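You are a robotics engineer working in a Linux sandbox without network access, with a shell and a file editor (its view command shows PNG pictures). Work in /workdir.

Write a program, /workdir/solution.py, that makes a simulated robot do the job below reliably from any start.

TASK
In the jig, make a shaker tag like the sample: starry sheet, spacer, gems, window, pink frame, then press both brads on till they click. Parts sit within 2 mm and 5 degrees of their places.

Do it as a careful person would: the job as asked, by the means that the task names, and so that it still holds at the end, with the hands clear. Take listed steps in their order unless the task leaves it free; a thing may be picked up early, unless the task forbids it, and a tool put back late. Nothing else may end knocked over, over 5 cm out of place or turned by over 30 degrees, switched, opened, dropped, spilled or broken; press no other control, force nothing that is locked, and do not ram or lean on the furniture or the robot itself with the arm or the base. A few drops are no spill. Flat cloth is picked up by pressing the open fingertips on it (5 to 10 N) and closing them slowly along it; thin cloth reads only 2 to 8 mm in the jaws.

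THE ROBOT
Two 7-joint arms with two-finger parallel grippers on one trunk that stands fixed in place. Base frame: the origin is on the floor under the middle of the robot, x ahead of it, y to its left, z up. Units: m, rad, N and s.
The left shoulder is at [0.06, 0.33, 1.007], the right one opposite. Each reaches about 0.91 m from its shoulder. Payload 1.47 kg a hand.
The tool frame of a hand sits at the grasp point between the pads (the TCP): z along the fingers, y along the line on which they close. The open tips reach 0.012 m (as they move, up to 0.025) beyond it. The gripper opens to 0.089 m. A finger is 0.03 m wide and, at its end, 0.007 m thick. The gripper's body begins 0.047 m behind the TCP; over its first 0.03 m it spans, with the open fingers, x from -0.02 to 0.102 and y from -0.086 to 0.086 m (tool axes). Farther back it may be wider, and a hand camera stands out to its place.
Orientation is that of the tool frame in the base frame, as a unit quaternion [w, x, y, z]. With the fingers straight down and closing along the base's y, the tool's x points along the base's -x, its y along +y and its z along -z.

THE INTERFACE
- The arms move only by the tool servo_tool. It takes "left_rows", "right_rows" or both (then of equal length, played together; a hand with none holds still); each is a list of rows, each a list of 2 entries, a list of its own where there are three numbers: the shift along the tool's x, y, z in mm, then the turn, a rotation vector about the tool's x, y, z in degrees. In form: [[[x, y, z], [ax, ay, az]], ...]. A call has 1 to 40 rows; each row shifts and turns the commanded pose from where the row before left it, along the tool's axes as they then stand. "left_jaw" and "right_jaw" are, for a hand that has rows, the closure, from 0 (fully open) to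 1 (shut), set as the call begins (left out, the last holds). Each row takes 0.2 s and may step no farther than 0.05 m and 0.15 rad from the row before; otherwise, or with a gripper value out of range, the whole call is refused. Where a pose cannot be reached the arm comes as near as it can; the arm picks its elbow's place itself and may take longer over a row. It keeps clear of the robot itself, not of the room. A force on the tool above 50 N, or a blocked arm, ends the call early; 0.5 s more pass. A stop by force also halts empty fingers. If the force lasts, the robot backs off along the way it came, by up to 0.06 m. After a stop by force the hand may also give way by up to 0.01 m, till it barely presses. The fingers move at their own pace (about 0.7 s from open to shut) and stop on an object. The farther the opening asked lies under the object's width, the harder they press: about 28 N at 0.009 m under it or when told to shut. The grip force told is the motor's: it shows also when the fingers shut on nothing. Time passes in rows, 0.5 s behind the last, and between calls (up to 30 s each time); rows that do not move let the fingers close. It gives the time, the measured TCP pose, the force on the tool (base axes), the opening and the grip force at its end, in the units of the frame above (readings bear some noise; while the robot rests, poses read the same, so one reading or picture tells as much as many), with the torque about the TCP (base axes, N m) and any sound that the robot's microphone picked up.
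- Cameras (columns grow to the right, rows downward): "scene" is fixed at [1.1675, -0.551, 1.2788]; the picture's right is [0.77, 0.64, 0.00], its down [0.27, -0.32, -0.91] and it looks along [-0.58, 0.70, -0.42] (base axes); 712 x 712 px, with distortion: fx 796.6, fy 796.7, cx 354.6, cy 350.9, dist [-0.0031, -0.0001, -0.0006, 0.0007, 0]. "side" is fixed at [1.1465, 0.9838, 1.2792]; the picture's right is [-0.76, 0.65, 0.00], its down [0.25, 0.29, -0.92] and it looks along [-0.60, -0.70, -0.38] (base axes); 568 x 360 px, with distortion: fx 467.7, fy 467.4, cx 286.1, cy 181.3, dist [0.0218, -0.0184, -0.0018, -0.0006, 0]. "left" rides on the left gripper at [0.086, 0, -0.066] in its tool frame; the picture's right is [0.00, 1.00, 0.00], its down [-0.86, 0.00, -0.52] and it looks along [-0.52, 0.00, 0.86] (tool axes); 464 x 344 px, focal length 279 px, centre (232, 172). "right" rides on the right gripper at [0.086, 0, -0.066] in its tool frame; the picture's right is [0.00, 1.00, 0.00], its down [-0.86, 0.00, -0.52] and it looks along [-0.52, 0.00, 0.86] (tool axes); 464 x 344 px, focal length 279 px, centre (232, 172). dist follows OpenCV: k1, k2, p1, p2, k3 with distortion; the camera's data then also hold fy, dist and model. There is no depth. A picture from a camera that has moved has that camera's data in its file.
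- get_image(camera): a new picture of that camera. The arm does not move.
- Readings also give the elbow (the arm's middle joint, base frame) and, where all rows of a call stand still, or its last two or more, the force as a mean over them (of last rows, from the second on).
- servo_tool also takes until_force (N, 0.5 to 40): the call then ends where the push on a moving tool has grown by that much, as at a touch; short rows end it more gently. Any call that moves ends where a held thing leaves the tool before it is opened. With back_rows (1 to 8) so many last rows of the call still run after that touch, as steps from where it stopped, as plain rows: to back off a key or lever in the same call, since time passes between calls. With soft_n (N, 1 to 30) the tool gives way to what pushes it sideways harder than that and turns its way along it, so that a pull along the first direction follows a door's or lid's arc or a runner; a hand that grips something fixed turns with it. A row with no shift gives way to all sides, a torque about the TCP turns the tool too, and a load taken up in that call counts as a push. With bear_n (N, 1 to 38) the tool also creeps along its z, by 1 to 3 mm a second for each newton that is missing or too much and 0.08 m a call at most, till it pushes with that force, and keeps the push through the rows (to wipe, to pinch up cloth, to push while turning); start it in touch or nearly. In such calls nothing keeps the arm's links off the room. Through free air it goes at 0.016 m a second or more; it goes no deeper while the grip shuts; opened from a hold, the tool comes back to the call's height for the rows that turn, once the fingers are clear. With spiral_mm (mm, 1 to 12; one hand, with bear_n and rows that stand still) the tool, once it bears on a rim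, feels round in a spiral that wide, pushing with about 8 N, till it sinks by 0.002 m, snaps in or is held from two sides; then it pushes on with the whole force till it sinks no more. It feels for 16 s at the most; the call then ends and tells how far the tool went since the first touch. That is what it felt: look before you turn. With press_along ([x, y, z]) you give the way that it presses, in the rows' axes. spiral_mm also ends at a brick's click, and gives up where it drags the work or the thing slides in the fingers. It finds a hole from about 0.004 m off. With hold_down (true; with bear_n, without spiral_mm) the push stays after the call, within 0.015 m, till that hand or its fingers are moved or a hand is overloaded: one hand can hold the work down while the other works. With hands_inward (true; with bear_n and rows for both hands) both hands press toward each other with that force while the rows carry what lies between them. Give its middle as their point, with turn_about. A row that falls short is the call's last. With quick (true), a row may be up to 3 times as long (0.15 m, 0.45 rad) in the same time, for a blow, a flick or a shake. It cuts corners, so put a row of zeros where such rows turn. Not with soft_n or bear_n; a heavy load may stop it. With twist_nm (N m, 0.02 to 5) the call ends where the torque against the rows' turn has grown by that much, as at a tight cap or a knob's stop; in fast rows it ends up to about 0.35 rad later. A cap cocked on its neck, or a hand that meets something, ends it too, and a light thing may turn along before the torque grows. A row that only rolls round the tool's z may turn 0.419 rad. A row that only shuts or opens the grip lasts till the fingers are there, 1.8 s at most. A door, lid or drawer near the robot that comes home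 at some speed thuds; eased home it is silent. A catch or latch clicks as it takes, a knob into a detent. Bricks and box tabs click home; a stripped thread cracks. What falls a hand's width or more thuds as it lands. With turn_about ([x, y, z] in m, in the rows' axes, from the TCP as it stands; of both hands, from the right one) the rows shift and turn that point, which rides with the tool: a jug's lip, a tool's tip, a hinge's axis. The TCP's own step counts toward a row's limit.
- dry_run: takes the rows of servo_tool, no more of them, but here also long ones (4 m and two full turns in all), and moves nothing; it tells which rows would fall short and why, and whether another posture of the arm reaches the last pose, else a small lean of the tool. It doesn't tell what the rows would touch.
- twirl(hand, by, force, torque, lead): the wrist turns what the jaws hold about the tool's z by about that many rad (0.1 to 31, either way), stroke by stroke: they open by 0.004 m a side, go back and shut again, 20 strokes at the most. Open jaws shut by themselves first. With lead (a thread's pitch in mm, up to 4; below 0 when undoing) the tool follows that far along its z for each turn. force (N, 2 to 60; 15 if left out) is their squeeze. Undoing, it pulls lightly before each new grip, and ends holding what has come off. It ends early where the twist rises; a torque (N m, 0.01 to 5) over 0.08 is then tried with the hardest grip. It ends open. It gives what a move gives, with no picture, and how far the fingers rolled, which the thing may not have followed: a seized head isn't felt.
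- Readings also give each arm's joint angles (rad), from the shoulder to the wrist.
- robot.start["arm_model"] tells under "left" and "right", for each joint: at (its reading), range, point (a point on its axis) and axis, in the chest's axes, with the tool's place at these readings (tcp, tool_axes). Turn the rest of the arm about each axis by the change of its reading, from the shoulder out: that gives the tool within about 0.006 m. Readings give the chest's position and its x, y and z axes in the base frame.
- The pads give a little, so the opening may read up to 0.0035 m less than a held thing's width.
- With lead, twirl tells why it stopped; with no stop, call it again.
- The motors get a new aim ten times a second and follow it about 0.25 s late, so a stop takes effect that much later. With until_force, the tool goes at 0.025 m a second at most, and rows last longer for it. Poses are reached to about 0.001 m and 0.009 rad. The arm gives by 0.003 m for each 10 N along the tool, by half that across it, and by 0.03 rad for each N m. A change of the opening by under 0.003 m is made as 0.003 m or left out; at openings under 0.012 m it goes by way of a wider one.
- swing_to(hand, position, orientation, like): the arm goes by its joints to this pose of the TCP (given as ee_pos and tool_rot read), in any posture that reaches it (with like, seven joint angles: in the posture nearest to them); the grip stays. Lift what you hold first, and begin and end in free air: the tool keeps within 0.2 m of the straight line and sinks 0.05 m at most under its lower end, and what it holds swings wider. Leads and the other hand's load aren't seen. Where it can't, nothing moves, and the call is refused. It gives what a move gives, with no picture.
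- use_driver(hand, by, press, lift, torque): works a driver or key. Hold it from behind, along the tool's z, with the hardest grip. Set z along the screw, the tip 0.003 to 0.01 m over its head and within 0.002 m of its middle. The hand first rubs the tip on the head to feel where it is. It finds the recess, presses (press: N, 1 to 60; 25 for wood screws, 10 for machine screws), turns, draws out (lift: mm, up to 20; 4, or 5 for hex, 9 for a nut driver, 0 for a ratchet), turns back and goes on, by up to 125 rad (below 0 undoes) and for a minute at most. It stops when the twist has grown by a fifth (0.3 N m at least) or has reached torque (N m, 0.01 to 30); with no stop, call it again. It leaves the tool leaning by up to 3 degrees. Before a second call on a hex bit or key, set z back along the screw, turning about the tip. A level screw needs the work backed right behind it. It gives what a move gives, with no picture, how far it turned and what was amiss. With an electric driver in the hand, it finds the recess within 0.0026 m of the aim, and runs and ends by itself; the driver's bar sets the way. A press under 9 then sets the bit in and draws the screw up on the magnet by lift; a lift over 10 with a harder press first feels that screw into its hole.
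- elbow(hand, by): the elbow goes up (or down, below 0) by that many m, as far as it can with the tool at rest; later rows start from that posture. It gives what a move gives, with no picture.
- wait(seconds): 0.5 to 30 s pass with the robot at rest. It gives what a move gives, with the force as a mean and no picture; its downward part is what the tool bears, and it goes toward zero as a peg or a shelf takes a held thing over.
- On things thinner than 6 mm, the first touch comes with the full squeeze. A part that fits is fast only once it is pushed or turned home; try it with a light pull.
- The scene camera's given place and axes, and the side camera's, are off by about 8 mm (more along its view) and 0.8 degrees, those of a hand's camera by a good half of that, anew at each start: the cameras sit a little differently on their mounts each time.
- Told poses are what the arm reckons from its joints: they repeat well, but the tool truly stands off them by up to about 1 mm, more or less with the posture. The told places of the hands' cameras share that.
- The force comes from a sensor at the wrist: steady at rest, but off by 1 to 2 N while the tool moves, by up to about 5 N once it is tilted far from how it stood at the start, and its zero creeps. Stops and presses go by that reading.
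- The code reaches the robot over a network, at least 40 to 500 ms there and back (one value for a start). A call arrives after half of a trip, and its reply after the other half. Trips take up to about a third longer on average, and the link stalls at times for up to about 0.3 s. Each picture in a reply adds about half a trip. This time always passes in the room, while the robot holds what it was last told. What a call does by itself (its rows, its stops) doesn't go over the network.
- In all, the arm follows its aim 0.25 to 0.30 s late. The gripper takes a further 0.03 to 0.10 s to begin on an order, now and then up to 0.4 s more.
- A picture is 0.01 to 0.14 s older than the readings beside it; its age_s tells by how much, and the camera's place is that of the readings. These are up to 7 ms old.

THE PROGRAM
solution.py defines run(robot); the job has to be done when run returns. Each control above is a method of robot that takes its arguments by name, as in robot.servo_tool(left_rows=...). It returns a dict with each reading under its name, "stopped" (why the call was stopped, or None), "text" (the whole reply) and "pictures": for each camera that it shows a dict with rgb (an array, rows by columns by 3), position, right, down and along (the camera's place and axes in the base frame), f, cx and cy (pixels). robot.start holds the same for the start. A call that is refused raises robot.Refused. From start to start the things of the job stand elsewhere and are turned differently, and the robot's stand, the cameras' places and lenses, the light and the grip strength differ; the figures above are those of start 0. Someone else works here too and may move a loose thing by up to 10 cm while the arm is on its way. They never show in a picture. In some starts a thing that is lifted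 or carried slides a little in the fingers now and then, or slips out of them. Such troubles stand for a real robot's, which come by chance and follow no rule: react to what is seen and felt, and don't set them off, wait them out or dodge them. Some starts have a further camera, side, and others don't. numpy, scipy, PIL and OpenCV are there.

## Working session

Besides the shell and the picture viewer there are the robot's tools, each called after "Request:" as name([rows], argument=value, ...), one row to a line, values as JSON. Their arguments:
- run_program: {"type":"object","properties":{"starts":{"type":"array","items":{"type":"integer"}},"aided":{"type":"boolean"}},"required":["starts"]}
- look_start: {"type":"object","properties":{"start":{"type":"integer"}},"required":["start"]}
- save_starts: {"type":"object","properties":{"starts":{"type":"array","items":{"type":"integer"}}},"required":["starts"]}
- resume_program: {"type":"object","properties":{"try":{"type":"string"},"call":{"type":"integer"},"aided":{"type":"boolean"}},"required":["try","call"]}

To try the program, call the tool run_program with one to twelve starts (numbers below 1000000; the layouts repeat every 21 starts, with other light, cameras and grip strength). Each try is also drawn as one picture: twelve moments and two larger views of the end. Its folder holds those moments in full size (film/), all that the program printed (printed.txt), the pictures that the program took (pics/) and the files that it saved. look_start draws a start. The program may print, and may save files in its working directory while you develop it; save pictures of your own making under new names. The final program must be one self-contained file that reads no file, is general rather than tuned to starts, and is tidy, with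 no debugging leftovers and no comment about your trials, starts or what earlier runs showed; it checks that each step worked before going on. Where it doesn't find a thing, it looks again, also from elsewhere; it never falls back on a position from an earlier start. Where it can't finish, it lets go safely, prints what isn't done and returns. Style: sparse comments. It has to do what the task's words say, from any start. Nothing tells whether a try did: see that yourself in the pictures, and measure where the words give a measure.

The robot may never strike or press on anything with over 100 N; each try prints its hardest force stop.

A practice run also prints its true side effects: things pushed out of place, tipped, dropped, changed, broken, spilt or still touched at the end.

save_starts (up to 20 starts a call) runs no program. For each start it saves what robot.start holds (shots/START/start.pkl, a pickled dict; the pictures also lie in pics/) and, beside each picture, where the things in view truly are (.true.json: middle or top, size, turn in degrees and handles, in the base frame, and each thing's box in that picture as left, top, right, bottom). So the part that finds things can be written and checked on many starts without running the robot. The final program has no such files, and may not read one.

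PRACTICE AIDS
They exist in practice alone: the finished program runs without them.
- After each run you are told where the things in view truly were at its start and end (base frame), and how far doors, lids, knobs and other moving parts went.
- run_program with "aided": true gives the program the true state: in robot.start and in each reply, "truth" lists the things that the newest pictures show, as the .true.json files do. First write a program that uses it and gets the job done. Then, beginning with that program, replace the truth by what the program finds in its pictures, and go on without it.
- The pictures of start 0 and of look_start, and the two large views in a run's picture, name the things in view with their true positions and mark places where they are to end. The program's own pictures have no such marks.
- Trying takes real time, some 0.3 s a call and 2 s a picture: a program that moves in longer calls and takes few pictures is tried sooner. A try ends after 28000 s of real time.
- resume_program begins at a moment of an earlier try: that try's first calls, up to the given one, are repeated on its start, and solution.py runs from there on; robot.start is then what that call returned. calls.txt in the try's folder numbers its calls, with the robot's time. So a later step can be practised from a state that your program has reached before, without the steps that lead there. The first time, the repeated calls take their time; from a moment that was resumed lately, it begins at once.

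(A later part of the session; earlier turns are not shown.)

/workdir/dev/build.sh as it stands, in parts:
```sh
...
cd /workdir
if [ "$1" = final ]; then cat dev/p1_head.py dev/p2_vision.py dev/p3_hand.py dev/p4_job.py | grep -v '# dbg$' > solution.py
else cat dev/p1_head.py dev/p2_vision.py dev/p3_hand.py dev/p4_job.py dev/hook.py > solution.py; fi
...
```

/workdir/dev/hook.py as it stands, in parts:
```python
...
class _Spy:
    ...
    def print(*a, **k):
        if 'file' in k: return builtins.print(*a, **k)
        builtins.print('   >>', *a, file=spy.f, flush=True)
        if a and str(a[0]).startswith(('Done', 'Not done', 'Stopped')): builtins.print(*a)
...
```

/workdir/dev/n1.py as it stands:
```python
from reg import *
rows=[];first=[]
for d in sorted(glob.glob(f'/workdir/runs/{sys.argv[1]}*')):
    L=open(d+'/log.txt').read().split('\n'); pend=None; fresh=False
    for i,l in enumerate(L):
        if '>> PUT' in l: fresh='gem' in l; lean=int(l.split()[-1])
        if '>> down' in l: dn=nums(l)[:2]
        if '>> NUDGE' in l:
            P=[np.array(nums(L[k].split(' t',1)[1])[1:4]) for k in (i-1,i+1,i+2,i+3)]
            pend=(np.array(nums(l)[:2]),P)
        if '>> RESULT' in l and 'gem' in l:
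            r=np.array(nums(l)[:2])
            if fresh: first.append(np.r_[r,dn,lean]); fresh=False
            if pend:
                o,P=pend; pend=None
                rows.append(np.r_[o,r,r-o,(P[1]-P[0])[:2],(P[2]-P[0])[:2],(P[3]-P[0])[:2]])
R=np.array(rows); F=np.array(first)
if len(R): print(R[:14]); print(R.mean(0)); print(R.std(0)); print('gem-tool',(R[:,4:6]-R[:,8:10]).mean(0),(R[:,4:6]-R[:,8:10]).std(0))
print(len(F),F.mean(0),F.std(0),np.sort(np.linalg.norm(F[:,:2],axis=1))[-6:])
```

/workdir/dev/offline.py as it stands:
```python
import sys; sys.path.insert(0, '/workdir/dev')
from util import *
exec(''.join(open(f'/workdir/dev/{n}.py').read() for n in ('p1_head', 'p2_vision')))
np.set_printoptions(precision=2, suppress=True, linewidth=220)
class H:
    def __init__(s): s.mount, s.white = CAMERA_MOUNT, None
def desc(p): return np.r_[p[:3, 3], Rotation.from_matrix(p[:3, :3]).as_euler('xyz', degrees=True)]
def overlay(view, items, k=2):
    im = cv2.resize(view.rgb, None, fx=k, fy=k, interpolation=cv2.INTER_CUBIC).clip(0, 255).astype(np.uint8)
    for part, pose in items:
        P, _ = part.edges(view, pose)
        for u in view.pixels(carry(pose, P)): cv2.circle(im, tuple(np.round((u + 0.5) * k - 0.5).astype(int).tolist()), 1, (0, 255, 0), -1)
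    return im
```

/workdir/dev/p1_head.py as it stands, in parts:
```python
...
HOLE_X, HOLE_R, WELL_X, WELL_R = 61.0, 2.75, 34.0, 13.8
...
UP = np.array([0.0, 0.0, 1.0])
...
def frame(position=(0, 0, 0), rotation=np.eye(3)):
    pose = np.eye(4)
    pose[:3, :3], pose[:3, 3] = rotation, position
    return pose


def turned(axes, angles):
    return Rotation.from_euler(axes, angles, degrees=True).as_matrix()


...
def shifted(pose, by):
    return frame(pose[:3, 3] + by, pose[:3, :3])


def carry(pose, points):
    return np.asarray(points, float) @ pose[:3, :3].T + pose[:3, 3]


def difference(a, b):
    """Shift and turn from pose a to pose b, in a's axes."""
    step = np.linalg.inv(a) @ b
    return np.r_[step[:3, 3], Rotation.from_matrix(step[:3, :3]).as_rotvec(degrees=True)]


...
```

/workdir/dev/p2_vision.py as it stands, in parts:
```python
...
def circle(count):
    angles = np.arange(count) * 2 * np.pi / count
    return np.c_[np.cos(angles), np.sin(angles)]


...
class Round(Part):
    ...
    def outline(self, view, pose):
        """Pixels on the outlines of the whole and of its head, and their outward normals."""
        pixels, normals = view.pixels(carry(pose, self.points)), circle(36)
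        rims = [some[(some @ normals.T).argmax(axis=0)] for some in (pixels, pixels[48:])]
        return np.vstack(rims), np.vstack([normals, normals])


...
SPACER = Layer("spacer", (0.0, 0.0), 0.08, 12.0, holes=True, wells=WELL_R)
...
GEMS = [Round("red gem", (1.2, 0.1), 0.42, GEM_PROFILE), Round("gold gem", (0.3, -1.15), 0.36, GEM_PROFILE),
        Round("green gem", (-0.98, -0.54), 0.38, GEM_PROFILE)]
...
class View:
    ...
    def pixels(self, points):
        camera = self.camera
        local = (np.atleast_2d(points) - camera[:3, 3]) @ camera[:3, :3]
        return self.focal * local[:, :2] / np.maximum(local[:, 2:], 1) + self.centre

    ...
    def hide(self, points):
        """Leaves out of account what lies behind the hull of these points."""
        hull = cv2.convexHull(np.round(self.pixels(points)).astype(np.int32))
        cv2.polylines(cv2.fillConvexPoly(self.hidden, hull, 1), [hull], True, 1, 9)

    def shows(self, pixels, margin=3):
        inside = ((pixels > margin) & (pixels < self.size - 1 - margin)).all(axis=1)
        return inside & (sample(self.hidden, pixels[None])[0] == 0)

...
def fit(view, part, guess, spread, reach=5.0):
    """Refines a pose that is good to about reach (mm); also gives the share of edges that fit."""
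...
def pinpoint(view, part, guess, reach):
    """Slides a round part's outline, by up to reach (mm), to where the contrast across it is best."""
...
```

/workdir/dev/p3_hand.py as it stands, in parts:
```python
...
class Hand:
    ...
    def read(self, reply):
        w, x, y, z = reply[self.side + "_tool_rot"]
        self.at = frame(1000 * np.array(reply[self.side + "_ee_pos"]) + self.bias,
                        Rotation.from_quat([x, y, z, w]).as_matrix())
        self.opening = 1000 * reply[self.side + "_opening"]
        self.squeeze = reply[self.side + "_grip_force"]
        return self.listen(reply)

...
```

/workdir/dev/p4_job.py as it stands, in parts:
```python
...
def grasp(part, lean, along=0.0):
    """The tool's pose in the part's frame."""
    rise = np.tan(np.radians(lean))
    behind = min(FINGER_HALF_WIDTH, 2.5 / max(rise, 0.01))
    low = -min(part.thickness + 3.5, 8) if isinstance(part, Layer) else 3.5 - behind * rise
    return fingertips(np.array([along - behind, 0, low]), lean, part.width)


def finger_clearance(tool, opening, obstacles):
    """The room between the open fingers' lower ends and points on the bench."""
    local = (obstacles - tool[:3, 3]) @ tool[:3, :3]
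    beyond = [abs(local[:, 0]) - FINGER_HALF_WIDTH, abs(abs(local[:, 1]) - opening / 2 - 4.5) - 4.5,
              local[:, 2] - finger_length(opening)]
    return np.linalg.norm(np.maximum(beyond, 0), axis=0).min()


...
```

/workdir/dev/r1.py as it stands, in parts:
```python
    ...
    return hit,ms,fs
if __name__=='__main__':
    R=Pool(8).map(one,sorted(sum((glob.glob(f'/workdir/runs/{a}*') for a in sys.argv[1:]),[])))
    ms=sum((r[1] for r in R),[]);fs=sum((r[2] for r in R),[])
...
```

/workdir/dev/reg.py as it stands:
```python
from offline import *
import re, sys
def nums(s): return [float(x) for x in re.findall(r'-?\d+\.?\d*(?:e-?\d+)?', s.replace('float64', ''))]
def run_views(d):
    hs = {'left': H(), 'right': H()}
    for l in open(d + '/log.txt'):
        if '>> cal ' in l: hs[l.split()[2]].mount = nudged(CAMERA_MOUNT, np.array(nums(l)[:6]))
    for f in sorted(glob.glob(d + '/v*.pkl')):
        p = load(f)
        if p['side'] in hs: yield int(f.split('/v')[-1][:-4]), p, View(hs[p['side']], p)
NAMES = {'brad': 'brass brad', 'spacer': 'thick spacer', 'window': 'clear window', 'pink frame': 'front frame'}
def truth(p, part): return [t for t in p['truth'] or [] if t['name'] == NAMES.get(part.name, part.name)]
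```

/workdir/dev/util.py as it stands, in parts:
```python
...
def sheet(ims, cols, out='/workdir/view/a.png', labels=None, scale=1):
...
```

```bash
cd /workdir/dev && python summ.py 021 21 26 27 32 | cut -c1-250; python n1.py 021; python summ.py 021 | grep -E '!|\[(out|blocked|REF)| h[0-9]' | grep -v Done | cut -c1-200
```

```text
== 021_start21
 call 688.8 120.3 770.2 0.1 e0.94 calr 689.6 120.4 770.4 -0.1 e0.97 S
60 starry r L22 flF-6.35 g(0.3 -0.2 -0.1 -0.0 s0.73) h86(-0.0 0.3 0.2 -1.6 0.2 -0.0 s0.47) d7.4 dn(-0.1 -0.6 2.8) R(-0.2 -0.2 -0.2 s0.75)
99 spacer l L10 flF-7.08 g(0.3 -0.3 -0.2 -0.3 s0.48) d8.6 dn(-0.6 -0.2 -0.4) R(-0.7 -0.4 -0.2 s0.95)
130 red ge l L0 flT-0.25 h140(1.2 -0.3 0.0 s0.47) g(-0.6 -0.2 0.1 0.0 s0.88) h149(0.2 0.9 0.0 s0.45) dn(0.1 -0.2 9.0) g(0.3 0.8 -0.0 0.4 s0.78) R(-1.5 -0.3 0.0 s0.71)
165 gold g l L0 flT0.77 h172(1.0 0.1 0.0 s0.29) g(-0.3 -0.1 -0.0 0.1 s0.88) dn(0.5 0.1 9.1) g(-0.1 -0.3 -0.0 -0.0 s0.96) R(-0.0 -0.6 0.0 s0.81)
197 green  l L0 flT-0.8 g(0.2 0.0 -0.0 0.1 s0.81) dn(-0.0 -0.8 8.7) dn(0.4 -0.2 8.4) g(-0.3 -0.2 0.0 -0.0 s0.81) R(0.8 -0.1 0.0 s0.76)
230 window l L10 flF-7.34 g(0.1 -0.4 -0.3 0.1 s0.72) h247(0.1 -0.1 -2.1 -0.2 3.1 -0.1 s0.69) d5.8 dn(0.6 -0.4 0.2) R(0.3 -0.3 -0.2 s0.99)
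264 pink f l L10 flF-6.38 g(0.5 -0.1 -0.2 -0.3 s0.43) h278(0.1 -0.0 -2.7 1.0 0.4 0.2 s0.70) d7.7 dn(0.2 -0.5 1.3) R(-0.1 0.1 -0.3 s0.97)
296 brad l l L27 flT0.31 g(0.2 0.0 -0.3 -0.0 s0.74) d4.5 dn(-0.6 -0.3 1.5) R(-0.4 0.2 1.0 s0.49)
321 PRESS left 8 t0.3 b15:-0.1 [snap@328] b25:-1.8
339 brad r r L6 flT0.01 g(-0.6 -0.5 -0.3 0.2 s0.70) d4.3 dn(-0.3 0.2 1.7) R(-0.3 -0.1 1.0 s0.61)
364 PRESS left 0 t0.1 b15:0.0 [snap@374] b25:-1.0 !378 Done: the tag is assembled and both brads clicked.
== 021_start26
 call 688.8 169.3 770.9 0.0 e0.86 calr 688.8 169.8 771.5 -0.1 e1.00 S
57 starry r L34 flF-5.87 g(-0.2 0.2 0.1 0.0 s0.64) d7.3 dn(-0.0 -0.3 4.1) R(0.4 -1.2 -0.9 s0.48)
90 spacer l L10 flF-9.54 g(-0.0 -0.8 -0.0 0.0 s0.60) d8.1 dn(0.5 0.1 -0.5) R(0.3 0.1 -0.0 s0.94)
121 red ge l L0 flT-0.14 g(0.3 0.2 -0.2 0.1 s0.81) dn(0.3 -0.2 8.6) g(0.3 1.2 0.1 0.2 s0.78) R(1.0 -0.1 0.0 s0.73)
153 gold g l L0 flT0.15 h160(0.9 -0.2 -0.0 s0.38) h166(-1.1 -0.7 0.0 s0.43) g(-0.6 -0.3 -0.1 -0.0 s0.86) dn(0.3 0.0 8.7) g(0.4 0.3 0.2 0.0 s0.90) R(0.3 1.1 0.0 s0.82)
185 green  l L0 flT-0.9 g(-0.2 -0.3 -0.2 -0.1 s0.84) dn(0.1 0.3 7.9) g(0.6 0.6 0.1 -0.1 s0.81) R(-0.3 0.2 0.0 s0.77)
217 window l L10 flF-6.28 g(0.1 -0.6 -0.1 -0.2 s0.64) d8.3 dn(-0.0 0.6 2.8) R(0.1 0.4 -0.2 s0.98)
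246 pink f l L10 flF-6.19 g(0.2 0.6 -0.2 -0.1 s0.52) d6.7 dn(0.2 -0.1 2.3) R(-0.1 -0.0 -0.5 s0.96)
278 brad r r L42 flT0.71 g(1.4 0.4 -0.7 0.1 s0.81) d5.4 dn(-0.4 0.3 0.6) R(-0.4 -0.2 1.0 s0.48)
303 PRESS left 8 t0.4 [snap@312] b15:-1.4
326 brad r r L15 flT-1.15 g(-1.2 0.2 -0.8 0.2 s0.79) d4.4 dn(0.1 -0.2 1.6) R(0.2 -0.0 1.0 s0.55)
351 PRESS left 0 t0.4 b15:0.0 b25:-0.4 [snap@362] b32:-1.3 !366 Done: the tag is assembled and both brads clicked.
== 021_start27
 calr 641.4 -29.6 771.0 -0.2 e1.00 call 640.4 -29.0 770.7 -0.1 e1.00 S
57 starry r L10 flF-6.23 g(0.1 -0.6 -0.1 -0.0 s0.72) d8.4 dn(0.7 0.1 2.5) R(0.1 -0.9 -1.9 s0.72)
90 spacer l L10 flF-8.05 g(0.3 -1.0 0.1 0.0 s0.58) d8.7 dn(0.5 0.4 -0.2) R(-0.2 0.4 -0.0 s0.93)
127 red ge r L0 flT1.16 h134(1.6 0.1 -0.0 s0.41) g(-0.2 -0.4 -0.1 0.0 s0.70) h143(-0.0 1.1 -0.0 s0.45) dn(0.9 0.7 8.1) dn(0.3 1.1 8.2) dn(0.2 -0.1 8.4) g(-0.7 1.3 -0.0 -0.4 s0.73) R(0.2 -1.7 0.0 s0.63) !176 NUDGE [ 0.2  -1.71  0.  ] [ 0.28 -0.37 -0.8
192 gold g l L0 flT0.36 g(-1.2 1.7 0.1 -0.3 s0.88) dn(0.6 0.1 8.5) g(0.2 -0.9 -0.1 0.1 s0.95) R(0.4 -1.4 0.0 s0.91)
224 green  l L0 flT0.24 g(0.1 0.4 0.1 0.0 s0.85) dn(0.2 -0.2 8.4) g(-0.1 0.4 0.1 -0.1 s0.79) R(0.7 -0.8 0.0 s0.79)
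256 window r L10 flF-6.3 g(0.1 -0.5 -0.4 0.0 s0.80) h273(-0.0 -0.2 0.2 2.0 -0.2 0.1 s0.72) d8.2 dn(0.1 0.2 2.8) R(-0.1 0.2 -0.3 s0.80)
288 pink f l L10 flF-5.69 g(-0.1 -0.2 -0.1 0.0 s0.56) d7.0 dn(0.7 -0.2 2.0) R(0.4 -0.5 -0.2 s0.98)
323 brad r r L3 flT0.21 g(0.3 -0.5 -0.7 -0.1 s0.83) d4.4 dn(-0.1 0.6 1.6) R(0.4 -0.0 1.0 s0.47)
348 PRESS right 8 t-0.0 [snap@354] b15:-1.2
386 brad r r L0 flT-0.54 g(-0.4 -0.1 -0.7 0.1 s0.93) d4.9 dn(0.2 0.1 1.1) R(-0.3 -0.1 1.0 s0.53)
411 PRESS right 0 t0.0 b15:-0.4 [snap@418] b25:-1.4 !422 Done: the tag is assembled and both brads clicked.
== 021_start32
 call 688.9 68.8 770.8 -0.1 e1.00 calr 688.4 70.7 770.5 -0.0 e0.97 S
57 starry r L13 flF-4.9 g(0.2 -0.3 0.1 -0.0 s0.76) d8.6 dn(1.1 -0.7 2.9) R(0.7 0.2 -0.2 s0.61)
87 spacer l L10 flF-8.74 g(1.0 -0.4 -0.0 -0.1 s0.63) d8.5 dn(-0.8 0.9 -0.7) R(-0.6 0.5 -0.1 s0.94)
123 red ge l L3 flT-0.72 g(-0.3 0.5 -0.0 -0.1 s0.88) dn(0.3 -0.9 8.8) dn(0.4 -0.1 9.3) g(-0.3 -0.2 -0.2 0.5 s0.78) R(1.3 0.5 0.0 s0.84)
162 gold g l L0 flT-0.52 g(0.1 0.3 -0.1 0.0 s0.82) dn(-0.0 0.1 8.5) g(-0.1 -0.6 0.2 -0.1 s0.93) R(0.8 -0.2 0.0 s0.92)
194 green  l L0 flT-0.89 g(0.3 -0.0 -0.1 0.0 s0.78) dn(0.4 0.5 7.9) g(-0.4 -0.0 -0.0 -0.0 s0.81) R(1.5 -0.5 0.0 s0.76)
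226 window r L13 flF-5.89 g(0.4 -0.0 -0.3 0.3 s0.72) d9.0 dn(0.4 -0.1 2.0) R(0.5 0.0 0.0 s0.84)
255 pink f l L10 flF-7.46 g(0.7 -0.1 -0.3 -0.5 s0.54) d2.0 d2.2 dn(0.0 -0.4 2.4) R(-0.1 -0.3 -0.6 s0.96)
297 brad r r L24 flT0.07 g(0.7 -0.5 -0.2 -0.3 s0.94) d4.4 dn(-0.6 0.3 1.6) R(-1.0 -0.5 1.0 s0.62)
322 PRESS left 12 t0.3 b15:-0.1 [snap@332] b25:-1.7
343 brad r r L0 flT-0.15 g(-1.2 0.6 -0.0 -0.0 s0.59) d4.5 dn(0.3 0.1 1.5) R(-0.6 -0.2 1.0 s0.58)
368 PRESS left 0 t-0.0 b15:-0.5 b25:-0.6 [snap@379] b32:-1.4 !383 Done: the tag is assembled and both brads clicked.
[[ 1.4  -0.81 -0.13  0.87 -1.53  1.68  0.1   0.   -0.3   0.2  -1.6   1.4 ]
 [-0.21 -1.63 -0.58  0.45 -0.37  2.08  0.1  -0.1   0.4   0.1   0.5   2.4 ]
 [ 0.2  -1.71 -0.6  -1.13 -0.8   0.58  0.1   0.1   0.3   0.8   0.1   1.6 ]
 [ 0.83  1.73 -0.35 -0.04 -1.18 -1.77  0.1  -0.1   0.1  -1.   -0.6  -1.9 ]]
[ 0.55 -0.61 -0.42  0.04 -0.97  0.64  0.1  -0.03  0.13  0.03 -0.4   0.88]
[0.61 1.39 0.19 0.75 0.43 1.5  0.   0.08 0.27 0.65 0.8  1.65]
gem-tool [-1.1   0.62] [0.2  1.14]
36 [ 0.46 -0.02  0.18 -0.03  2.42] [0.6  0.75 0.25 0.26 4.99] [1.52 1.57 1.62 1.64 1.72 1.78]
60 starry r L22 flF-6.35 g(0.3 -0.2 -0.1 -0.0 s0.73) h86(-0.0 0.3 0.2 -1.6 0.2 -0.0 s0.47) d7.4 dn(-0.1 -0.6 2.8) R(-0.2 -0.2 -0.2 s0.75)
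130 red ge l L0 flT-0.25 h140(1.2 -0.3 0.0 s0.47) g(-0.6 -0.2 0.1 0.0 s0.88) h149(0.2 0.9 0.0 s0.45) dn(0.1 -0.2 9.0) g(0.3 0.8 -0.0 0.4 s0.78) R(-1.5 -0.3 0.0 s0.71)
165 gold g l L0 flT0.77 h172(1.0 0.1 0.0 s0.29) g(-0.3 -0.1 -0.0 0.1 s0.88) dn(0.5 0.1 9.1) g(-0.1 -0.3 -0.0 -0.0 s0.96) R(-0.0 -0.6 0.0 s0.81)
230 window l L10 flF-7.34 g(0.1 -0.4 -0.3 0.1 s0.72) h247(0.1 -0.1 -2.1 -0.2 3.1 -0.1 s0.69) d5.8 dn(0.6 -0.4 0.2) R(0.3 -0.3 -0.2 s0.99)
264 pink f l L10 flF-6.38 g(0.5 -0.1 -0.2 -0.3 s0.43) h278(0.1 -0.0 -2.7 1.0 0.4 0.2 s0.70) d7.7 dn(0.2 -0.5 1.3) R(-0.1 0.1 -0.3 s0.97)
57 starry r L10 flF-4.79 g(0.2 -0.6 -0.0 -0.0 s0.76) h74(-0.1 -0.1 0.9 2.1 -0.2 0.0 s0.50) d9.0 dn(-0.2 -0.2 1.8) R(-0.5 0.0 -0.5 s0.67)
96 spacer l L10 flF-7.97 h104(-1.0 0.0 -0.0 s0.72) g(-0.3 -0.2 0.1 0.1 s0.66) d9.0 dn(-0.6 -0.1 -0.6) R(-0.5 -0.0 -0.0 s0.94)
239 window r L10 flF-5.93 h247(-0.5 0.0 0.8 s0.72) g(-1.2 0.3 -0.2 0.3 s0.78) d7.9 dn(-0.0 0.4 3.1) R(-0.0 -0.0 -0.1 s0.86)
54 starry l L22 flF-6.73 g(0.0 -0.1 -0.1 -0.1 s0.70) h71(-0.1 -0.2 0.9 s0.40) d8.7 dn(0.5 -0.5 2.4) R(0.2 -0.1 0.2 s0.74)
150 gold g l L0 flT-0.67 h163(-0.6 0.9 -0.0 s0.47) g(-0.1 -0.0 0.2 0.0 s0.71) dn(0.2 -1.2 8.6) dn(0.4 -0.5 9.0) g(0.8 1.0 0.1 0.0 s0.97) R(0.1 0.2 0.0 s0.95)
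195 green  l L0 flT-1.05 h202(-1.2 0.0 -0.0 s0.41) g(0.1 -0.2 0.2 0.1 s0.86) dn(0.4 -0.2 8.1) g(-0.3 -0.1 0.1 -0.1 s0.81) R(1.4 -0.8 0.0 s0.82) !224 NUDGE [ 1.4  -0.81  0.  ] [ 0.07 -0.34 -0.59] g(-0.
263 pink f l L10 flF-7.78 h271(-1.3 0.0 -0.1 s0.71) g(0.4 -0.2 0.0 0.2 s0.54) d7.1 dn(0.2 0.2 1.9) R(0.4 0.0 -0.3 s0.99)
161 gold g l L0 flT-0.31 g(0.0 0.2 -0.2 -0.0 s0.79) dn(-0.1 -0.2 8.6) g(0.1 0.1 0.0 -0.1 s0.91) R(-0.2 -1.6 0.0 s0.82) !193 NUDGE [-0.21 -1.63  0.  ] [ 0.09 -0.16 -0.7 ] g(-0.1 -0.2 0.1 -0.0 s0.91) R(
153 gold g l L0 flT0.15 h160(0.9 -0.2 -0.0 s0.38) h166(-1.1 -0.7 0.0 s0.43) g(-0.6 -0.3 -0.1 -0.0 s0.86) dn(0.3 0.0 8.7) g(0.4 0.3 0.2 0.0 s0.90) R(0.3 1.1 0.0 s0.82)
127 red ge r L0 flT1.16 h134(1.6 0.1 -0.0 s0.41) g(-0.2 -0.4 -0.1 0.0 s0.70) h143(-0.0 1.1 -0.0 s0.45) dn(0.9 0.7 8.1) dn(0.3 1.1 8.2) dn(0.2 -0.1 8.4) g(-0.7 1.3 -0.0 -0.4 s0.73) R(0.2 -1.7 0.0 s0.63
256 window r L10 flF-6.3 g(0.1 -0.5 -0.4 0.0 s0.80) h273(-0.0 -0.2 0.2 2.0 -0.2 0.1 s0.72) d8.2 dn(0.1 0.2 2.8) R(-0.1 0.2 -0.3 s0.80)
87 spacer l L19 flF-8.99 h95(0.6 -0.0 0.8 s0.57) g(-0.3 0.6 -0.2 0.1 s0.62) d9.0 dn(0.8 -0.4 -0.5) R(0.5 -0.2 0.2 s0.93)
54 starry l L16 flF-5.88 g(0.2 -0.3 0.2 -0.1 s0.75) h71(-0.0 -0.1 0.3 1.5 0.0 -0.0 s0.53) d8.9 dn(-1.1 -0.2 1.9) R(-1.2 -0.6 0.3 s0.81)
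174 gold g l L0 flT0.59 h181(0.2 -0.1 0.0 s0.29) g(-0.1 -0.1 -0.5 -0.1 s0.85) dn(0.4 -0.1 7.8) g(0.2 0.1 0.1 0.1 s0.97) R(-0.1 -0.3 0.0 s0.86)
209 green  l L0 flT-0.94 h216(-1.0 -0.0 0.0 s0.36) h219(1.0 0.2 -0.0 s0.47) g(-0.1 0.2 -0.4 -0.1 s0.86) dn(0.1 -0.2 8.7) g(0.2 -0.7 0.2 0.0 s0.83) R(0.2 -0.0 0.0 s0.74)
327 PRESS left 8 t0.1 b15:-0.2 b25:-1.2 [snap@335] b32:-2.6 [out of reach@336] [out of reach@337] [out of reach@338]
346 brad r r L6 flT-1.48 h353(-0.8 0.0 0.0 s0.52) g(-0.9 -0.1 0.0 0.2 s0.65) d4.1 dn(0.2 0.1 1.9) R(-0.5 0.1 1.0 s0.67)
186 gold g l L0 flT-0.05 g(0.2 -0.0 -0.2 0.1 s0.79) h205(0.9 0.7 0.0 s0.41) dn(1.0 -0.0 8.3) dn(0.1 -0.1 8.2) g(-0.5 -0.3 -0.0 -0.1 s0.86) R(0.4 0.7 0.0 s0.76)
228 green  l L0 flT0.6 g(0.9 0.0 -0.1 0.1 s0.81) dn(0.8 -0.5 7.3) dn(-0.1 0.3 8.3) g(-1.1 -0.2 0.0 0.4 s0.74) R(1.2 1.3 0.0 s0.73) g(-0.2 0.1 0.0 0.0 s0.72) R(1.0 1.6 0.0 s0.69) g(-0.0 -0.1 0.1 -0.0 s
```

View /workdir/runs/021_start27/film.png

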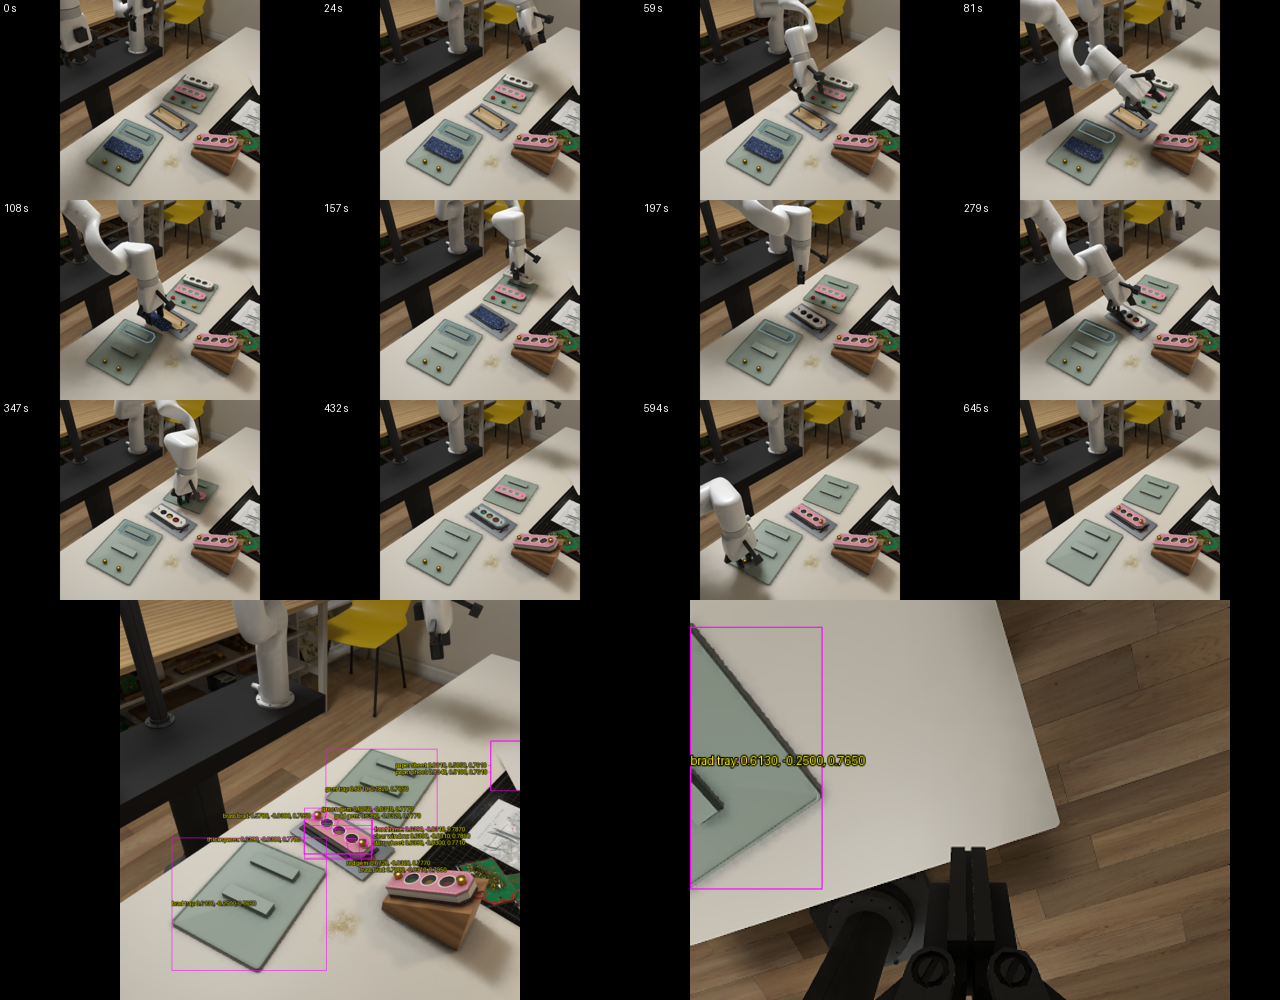

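```bash
cd /workdir/dev && cat > g1.py <<'E'
from reg import *
src=open('p4_job.py').read(); exec(src[:src.index('def finger_clearance')])
rows=[];ims=[];lab=[]
for d in sorted(sum((glob.glob(f'/workdir/runs/{a}*') for a in sys.argv[1:]),[])):
    V={n:(p,v) for n,p,v in run_views(d)}
    L=open(d+'/log.txt').read().split('\n'); back={}; part=None;k=0
    for i,l in enumerate(L):
        if l[:1].isdigit():
            n=int(l.split()[0])
            if 'IMG' in l: img=n; atimg=at
            elif 'servo' in l: at=np.array(nums(l.split(' t',1)[1])[1:4])
        if '>> cal ' in l: c=nums(l); back[l.split()[2]]=frame(c[6:9],turned('z',c[11]))
        if '>> PUT' in l:
            part=next((g for g in GEMS if g.name in l),None); lean=int(l.split()[-1])
        if part and '>> down' in l: last=(img,at-atimg,nums(l)[:2])
        if part and '>> RESULT' in l:
            n0,mv,dn=last; p,v=V[n0]; x=(WELL_X,0,-WELL_X)[GEMS.index(part)]
            g,s=pinpoint(v,part,v.tool@np.linalg.inv(grasp(part,lean)),4)
            v.hide(carry(g,part.points))
            e=shifted(back[p['side']],14*UP)
            out=[]
            for spread in ((2,2,0.15,0.03,0.03,1),(2,2,1,0.03,0.03,1)):
                sp,su=fit(v,SPACER,e,spread,3); out+=list((np.linalg.inv(sp)@g)[:2,3]-(x,0)+mv[:2])+[sp[2,3]-e[2,3]]
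            rows.append(np.r_[nums(l)[:2],dn,out,su,s,lean,GEMS.index(part)])
            if len(ims)<6: ims.append(overlay(v,[(SPACER,sp)],1)); lab.append(n0)
            part=None
R=np.array(rows); np.save('/tmp/g1.npy',R)
print(R[::3])
for name,c in (('none',None),('dn',2),('pic',4),('picz',7)):
    E=R[:,:2]-(R[:,c:c+2] if c else 0); print(name,E.mean(0),E.std(0))
for k in range(3): E=(R[:,:2]-R[:,4:6])[R[:,-1]==k]; print(k,E.mean(0),E.std(0))
sheet(ims,3,labels=lab)
E
python g1.py 020 021
```

```text
[[ 1.15  0.03  0.05  0.32  0.25  0.21 -0.21  0.34  0.18 -0.37  0.4   0.5   0.    0.  ]
 [ 0.77  0.12  0.68 -0.08  0.79 -0.16 -0.27  0.93 -0.18 -0.45  0.43  0.51  0.    0.  ]
 [-0.45  0.12  0.07 -0.22 -0.53 -0.26 -0.02 -0.52 -0.26 -0.07  0.25  0.65 18.    0.  ]
 [ 0.32  0.45  0.42  0.4   0.34  0.54 -0.13  0.4   0.5  -0.24  0.42  0.48  0.    0.  ]
 [ 0.85  0.86  0.51  0.04  0.09  0.44 -0.3   0.24  0.42 -0.49  0.4   0.53  0.    0.  ]
 [-1.5  -0.27  0.07 -0.21 -0.76 -0.54 -0.23 -0.72 -0.56 -0.31  0.43  0.5   0.    0.  ]
 [-0.12  0.46  0.08  0.25 -0.31  0.88 -0.12 -0.25  0.86 -0.22  0.48  0.6   0.    0.  ]
 [ 0.58  0.55 -0.2   0.53 -0.08  0.89  0.07 -0.09  0.89  0.11  0.4   0.57  9.    0.  ]
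 [ 0.84  0.57 -0.25  0.1  -0.27  0.7  -0.07 -0.23  0.7  -0.15  0.47  0.56  3.    0.  ]
 [ 0.83  0.28 -0.24 -0.2  -0.14 -0.59 -0.11 -0.08 -0.6  -0.22  0.44  0.56  3.    0.  ]
 [ 1.02 -0.12  0.33 -0.24  0.11 -0.29 -0.18  0.13 -0.3  -0.22  0.4   0.53  0.    0.  ]
 [ 0.2  -1.71  0.21 -0.1  -0.19 -0.53 -0.23 -0.06 -0.45 -0.48  0.45  0.48  0.    0.  ]
 [ 0.7   1.02  0.31  0.22 -0.14  0.06 -0.01 -0.15  0.05  0.04  0.34  0.57 15.    0.  ]
 [ 0.46  0.95  0.24  0.24  0.2   0.14 -0.01  0.23  0.16 -0.1   0.31  0.59 18.    0.  ]
 [-0.89 -0.92  0.36 -0.59  0.17 -0.97 -0.05  0.21 -0.97 -0.09  0.43  0.47  0.    0.  ]
 [ 0.6   0.78  0.07 -0.09  0.32  0.3  -0.12  0.41  0.28 -0.44  0.39  0.48  3.    0.  ]
 [ 1.26  0.49  0.39 -0.12  0.13 -0.83 -0.06  0.15 -0.84 -0.09  0.49  0.58  3.    0.  ]]
none [0.42 0.04] [0.57 0.68]
dn [0.22 0.06] [0.58 0.63]
pic [ 0.32 -0.  ] [0.48 0.63]
picz [0.29 0.  ] [0.48 0.63]
0 [0.39 0.22] [0.6  0.58]
1 [ 0.36 -0.21] [0.31 0.76]
2 [ 0.2  -0.01] [0.45 0.43]
```

View /workdir/view/a.png

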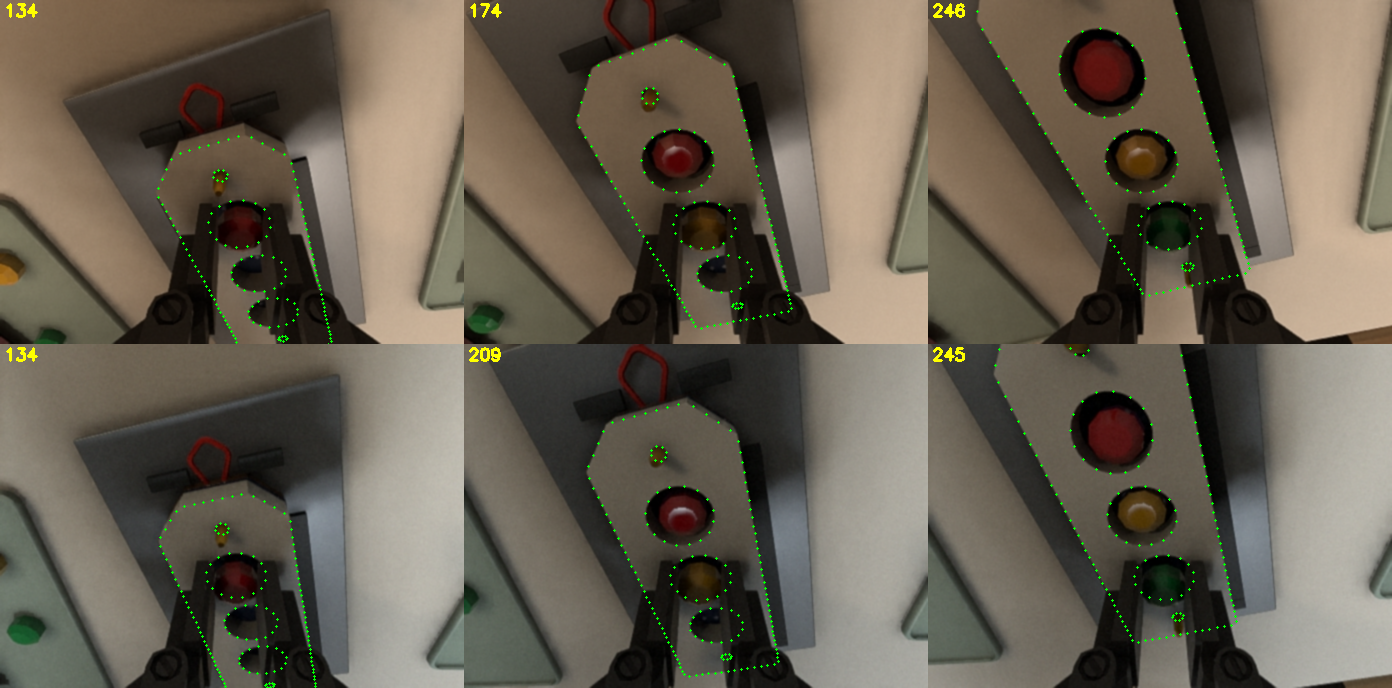

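```bash
cd /workdir/dev && cat > g2.py <<'E'
from reg import *
def cases(runs):
  for d in sorted(sum((glob.glob(f'/workdir/runs/{a}*') for a in runs),[])):
    V={n:(p,v) for n,p,v in run_views(d)}
    L=open(d+'/log.txt').read().split('\n'); back={}
    for i,l in enumerate(L):
        if l[:1].isdigit(): n=int(l.split()[0])
        if '>> cal ' in l: c=nums(l); back[l.split()[2]]=frame(c[6:9],turned('z',c[11]))
        if '>> RESULT' in l and 'gem' in l:
            p,v=V[n]; part=next(g for g in GEMS if g.name in l)
            sp,su=fit(v,SPACER,shifted(back[p['side']],14*UP),(2,2,0.15,0.03,0.03,1),3)
            yield d,n,p,v,part,sp,np.array(nums(l)[:2])
if __name__=='__main__':
  ims=[];lab=[]
  for d,n,p,v,part,sp,R in cases(['021_start2[1267]']):
    if len(ims)>=24: break
    for pt in [(61,0,4),(-61,0,4),((34,0,-34)[GEMS.index(part)],0,-3)]:
        u=v.pixels(carry(sp,pt))[0]
        if not v.shows(u[None],8)[0]: continue
        k=4;w=64
        im=cv2.resize(cv2.getRectSubPix(np.float32(p['rgb']),(w,w),tuple(u.tolist())),None,fx=k,fy=k,interpolation=cv2.INTER_CUBIC).clip(0,255)
        im=(255*(im/im.max())**0.7).astype(np.uint8)
        def dots(P,c):
            for q in P: cv2.circle(im,tuple(np.round((q-u+(w-1)/2+.5)*k-.5).astype(int).tolist()),1,c,-1)
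        if abs(pt[0])==61:
            dots(v.pixels(carry(sp,np.c_[circle(12)*HOLE_R+pt[:2],np.zeros(12)])),(0,255,0)); dots(v.pixels(carry(sp,(pt[0],0,11))),(0,0,255))
        else:
            g,s=pinpoint(v,part,sp@frame((pt[0],0,-12)),5); dots(part.outline(v,g)[0],(0,255,255))
        ims.append(im); lab.append(d[-2:]+':%d'%n)
  sheet(ims[:24],6,labels=lab)
E
python g2.py
```

```text
(no output)
```

View /workdir/view/a.png

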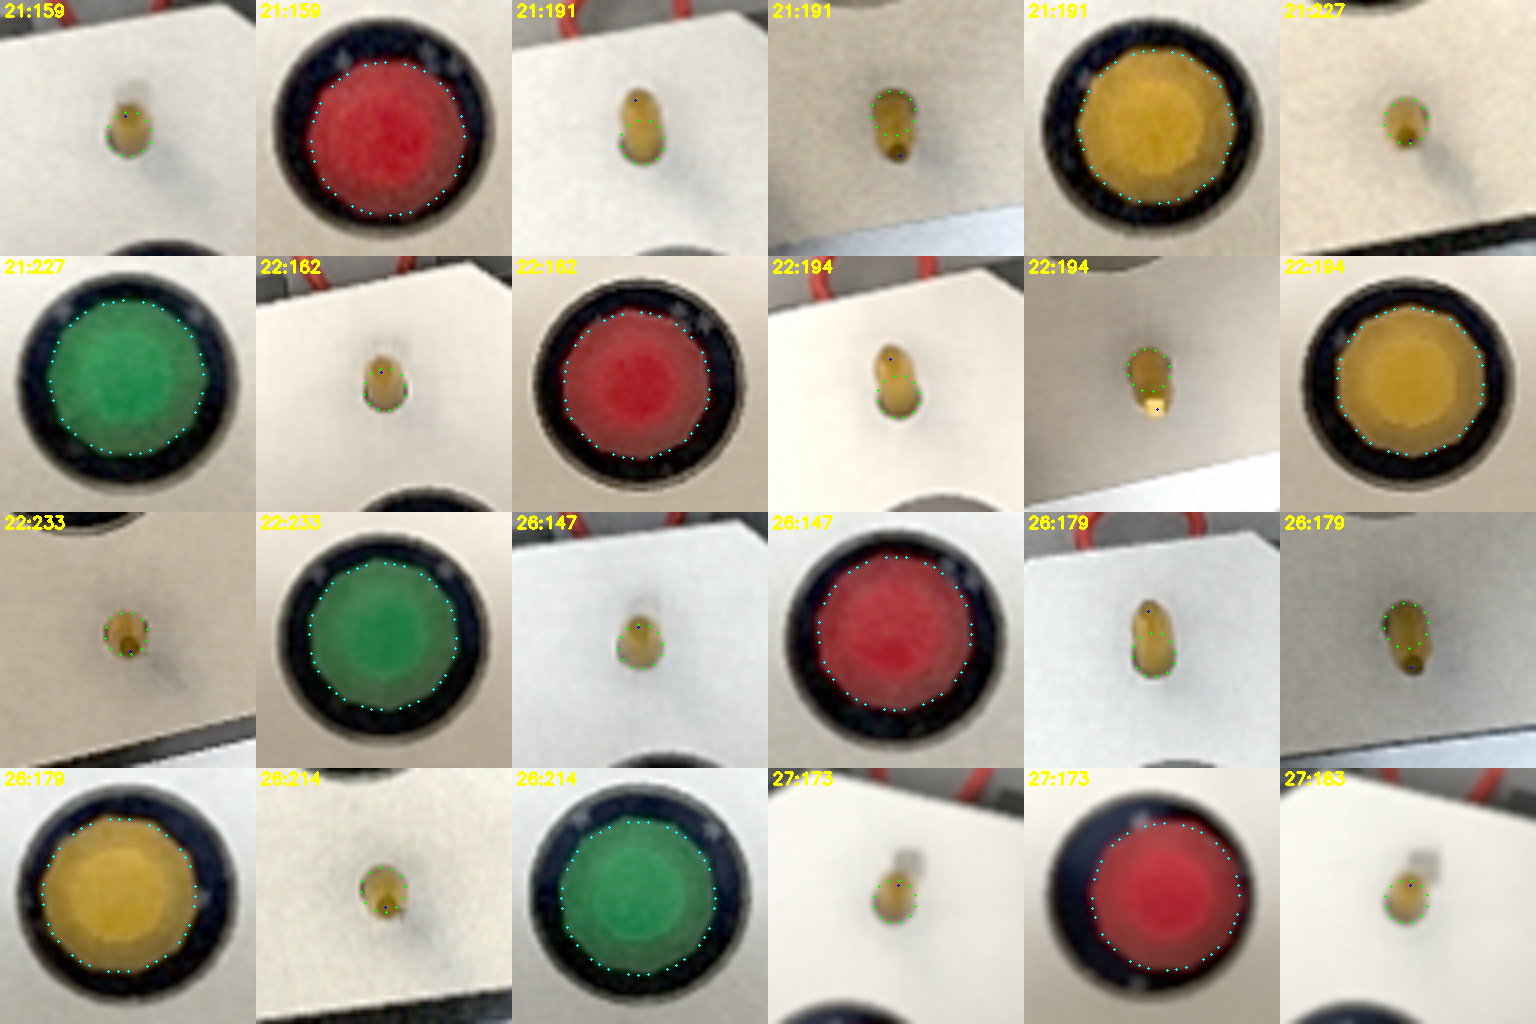

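```bash
cd /workdir/dev && python - <<'E'
s=open('g1.py').read()
s=s.replace("last=(img,at-atimg,nums(l)[:2])","last=(img,at-atimg,nums(l)[:2]); rel=L[i+1]; pre=L[i-1]")
s=s.replace("rows.append(np.r_[nums(l)[:2],dn,out,su,s,lean,GEMS.index(part)])","""g0=v.tool@np.linalg.inv(grasp(part,lean)); dy=difference(g0,g)[:2]
            mv2=np.array(nums(rel.split(' t',1)[1])[1:4])-np.array(nums(pre.split(' t',1)[1])[1:4])
            rows.append(np.r_[nums(l)[:2],dn,out,dy,float(re.search(r' o([\\d.]+)',rel).group(1)),mv2[:2],nums(pre.split('F')[1])[:3],int(d.split('start')[-1]),lean,GEMS.index(part)])""")
s=s[:s.index("print(R[::3])")]+'''E=R[:,:2]-R[:,4:6]
T=np.c_[E,R[:,10:]]
print(T[np.argsort(abs(E[:,1]))][-14:])
print(np.corrcoef(T.T)[:2])
'''
open('g3.py','w').write(s)
E
python g3.py 020 021
```

```text
[[ 0.59  0.69  0.12 -0.09 20.9   0.   -0.2   0.   -0.4   0.5  31.    0.    1.  ]
 [ 0.34 -0.7   0.    0.18 20.8   0.2   0.5  -0.9   0.2   2.5  22.    0.    1.  ]
 [-0.12 -0.76 -0.51  0.18 20.9  -0.1   0.1  -0.1  -0.2   1.3  25.    0.    2.  ]
 [ 0.26  0.81  0.4   0.18 20.8   0.   -0.1  -1.3  -0.5   0.3  29.   18.    0.  ]
 [-0.05 -0.84  1.31  0.02 21.3  -0.7  -0.1   0.1   0.1   1.1  30.    0.    1.  ]
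 [ 0.97  0.87  1.33  0.18 20.9  -0.1   0.3  -0.2   0.    0.1  25.    3.    0.  ]
 [ 0.35  0.92  0.54 -0.15 20.7  -0.1   0.1   0.1  -0.1   0.7  19.    0.    1.  ]
 [ 0.84  0.96  0.96  0.09 20.8  -0.1  -0.2   0.    0.1   0.2  28.   15.    0.  ]
 [ 0.57  1.05  1.44 -0.1  20.5  -0.1  -0.2   0.3   0.4   0.9  26.    0.    1.  ]
 [-0.13  1.16  0.6   0.19 20.9  -0.6  -1.2   0.   -0.5   0.1  31.    0.    2.  ]
 [ 0.39 -1.18  1.08  0.02 20.7   0.2   0.9  -0.3  -0.2   2.4  27.    0.    0.  ]
 [ 1.13  1.32  0.22 -0.   20.7  -0.2  -0.2  -0.2   0.2   0.7  32.    3.    0.  ]
 [ 0.26 -1.67 -0.76  0.27 20.9   0.    0.1  -0.5  -0.4   0.9  25.    0.    1.  ]
 [ 0.37 -1.77  1.03 -0.01 20.7  -0.2   0.    0.3   0.    0.4  27.    0.    1.  ]]
[[ 1.    0.13 -0.13  0.01  0.07  0.06 -0.09 -0.03  0.07 -0.1   0.2   0.13 -0.17]
 [ 0.13  1.    0.25 -0.23 -0.08 -0.16 -0.41  0.04  0.06 -0.29  0.06  0.2  -0.15]]
```

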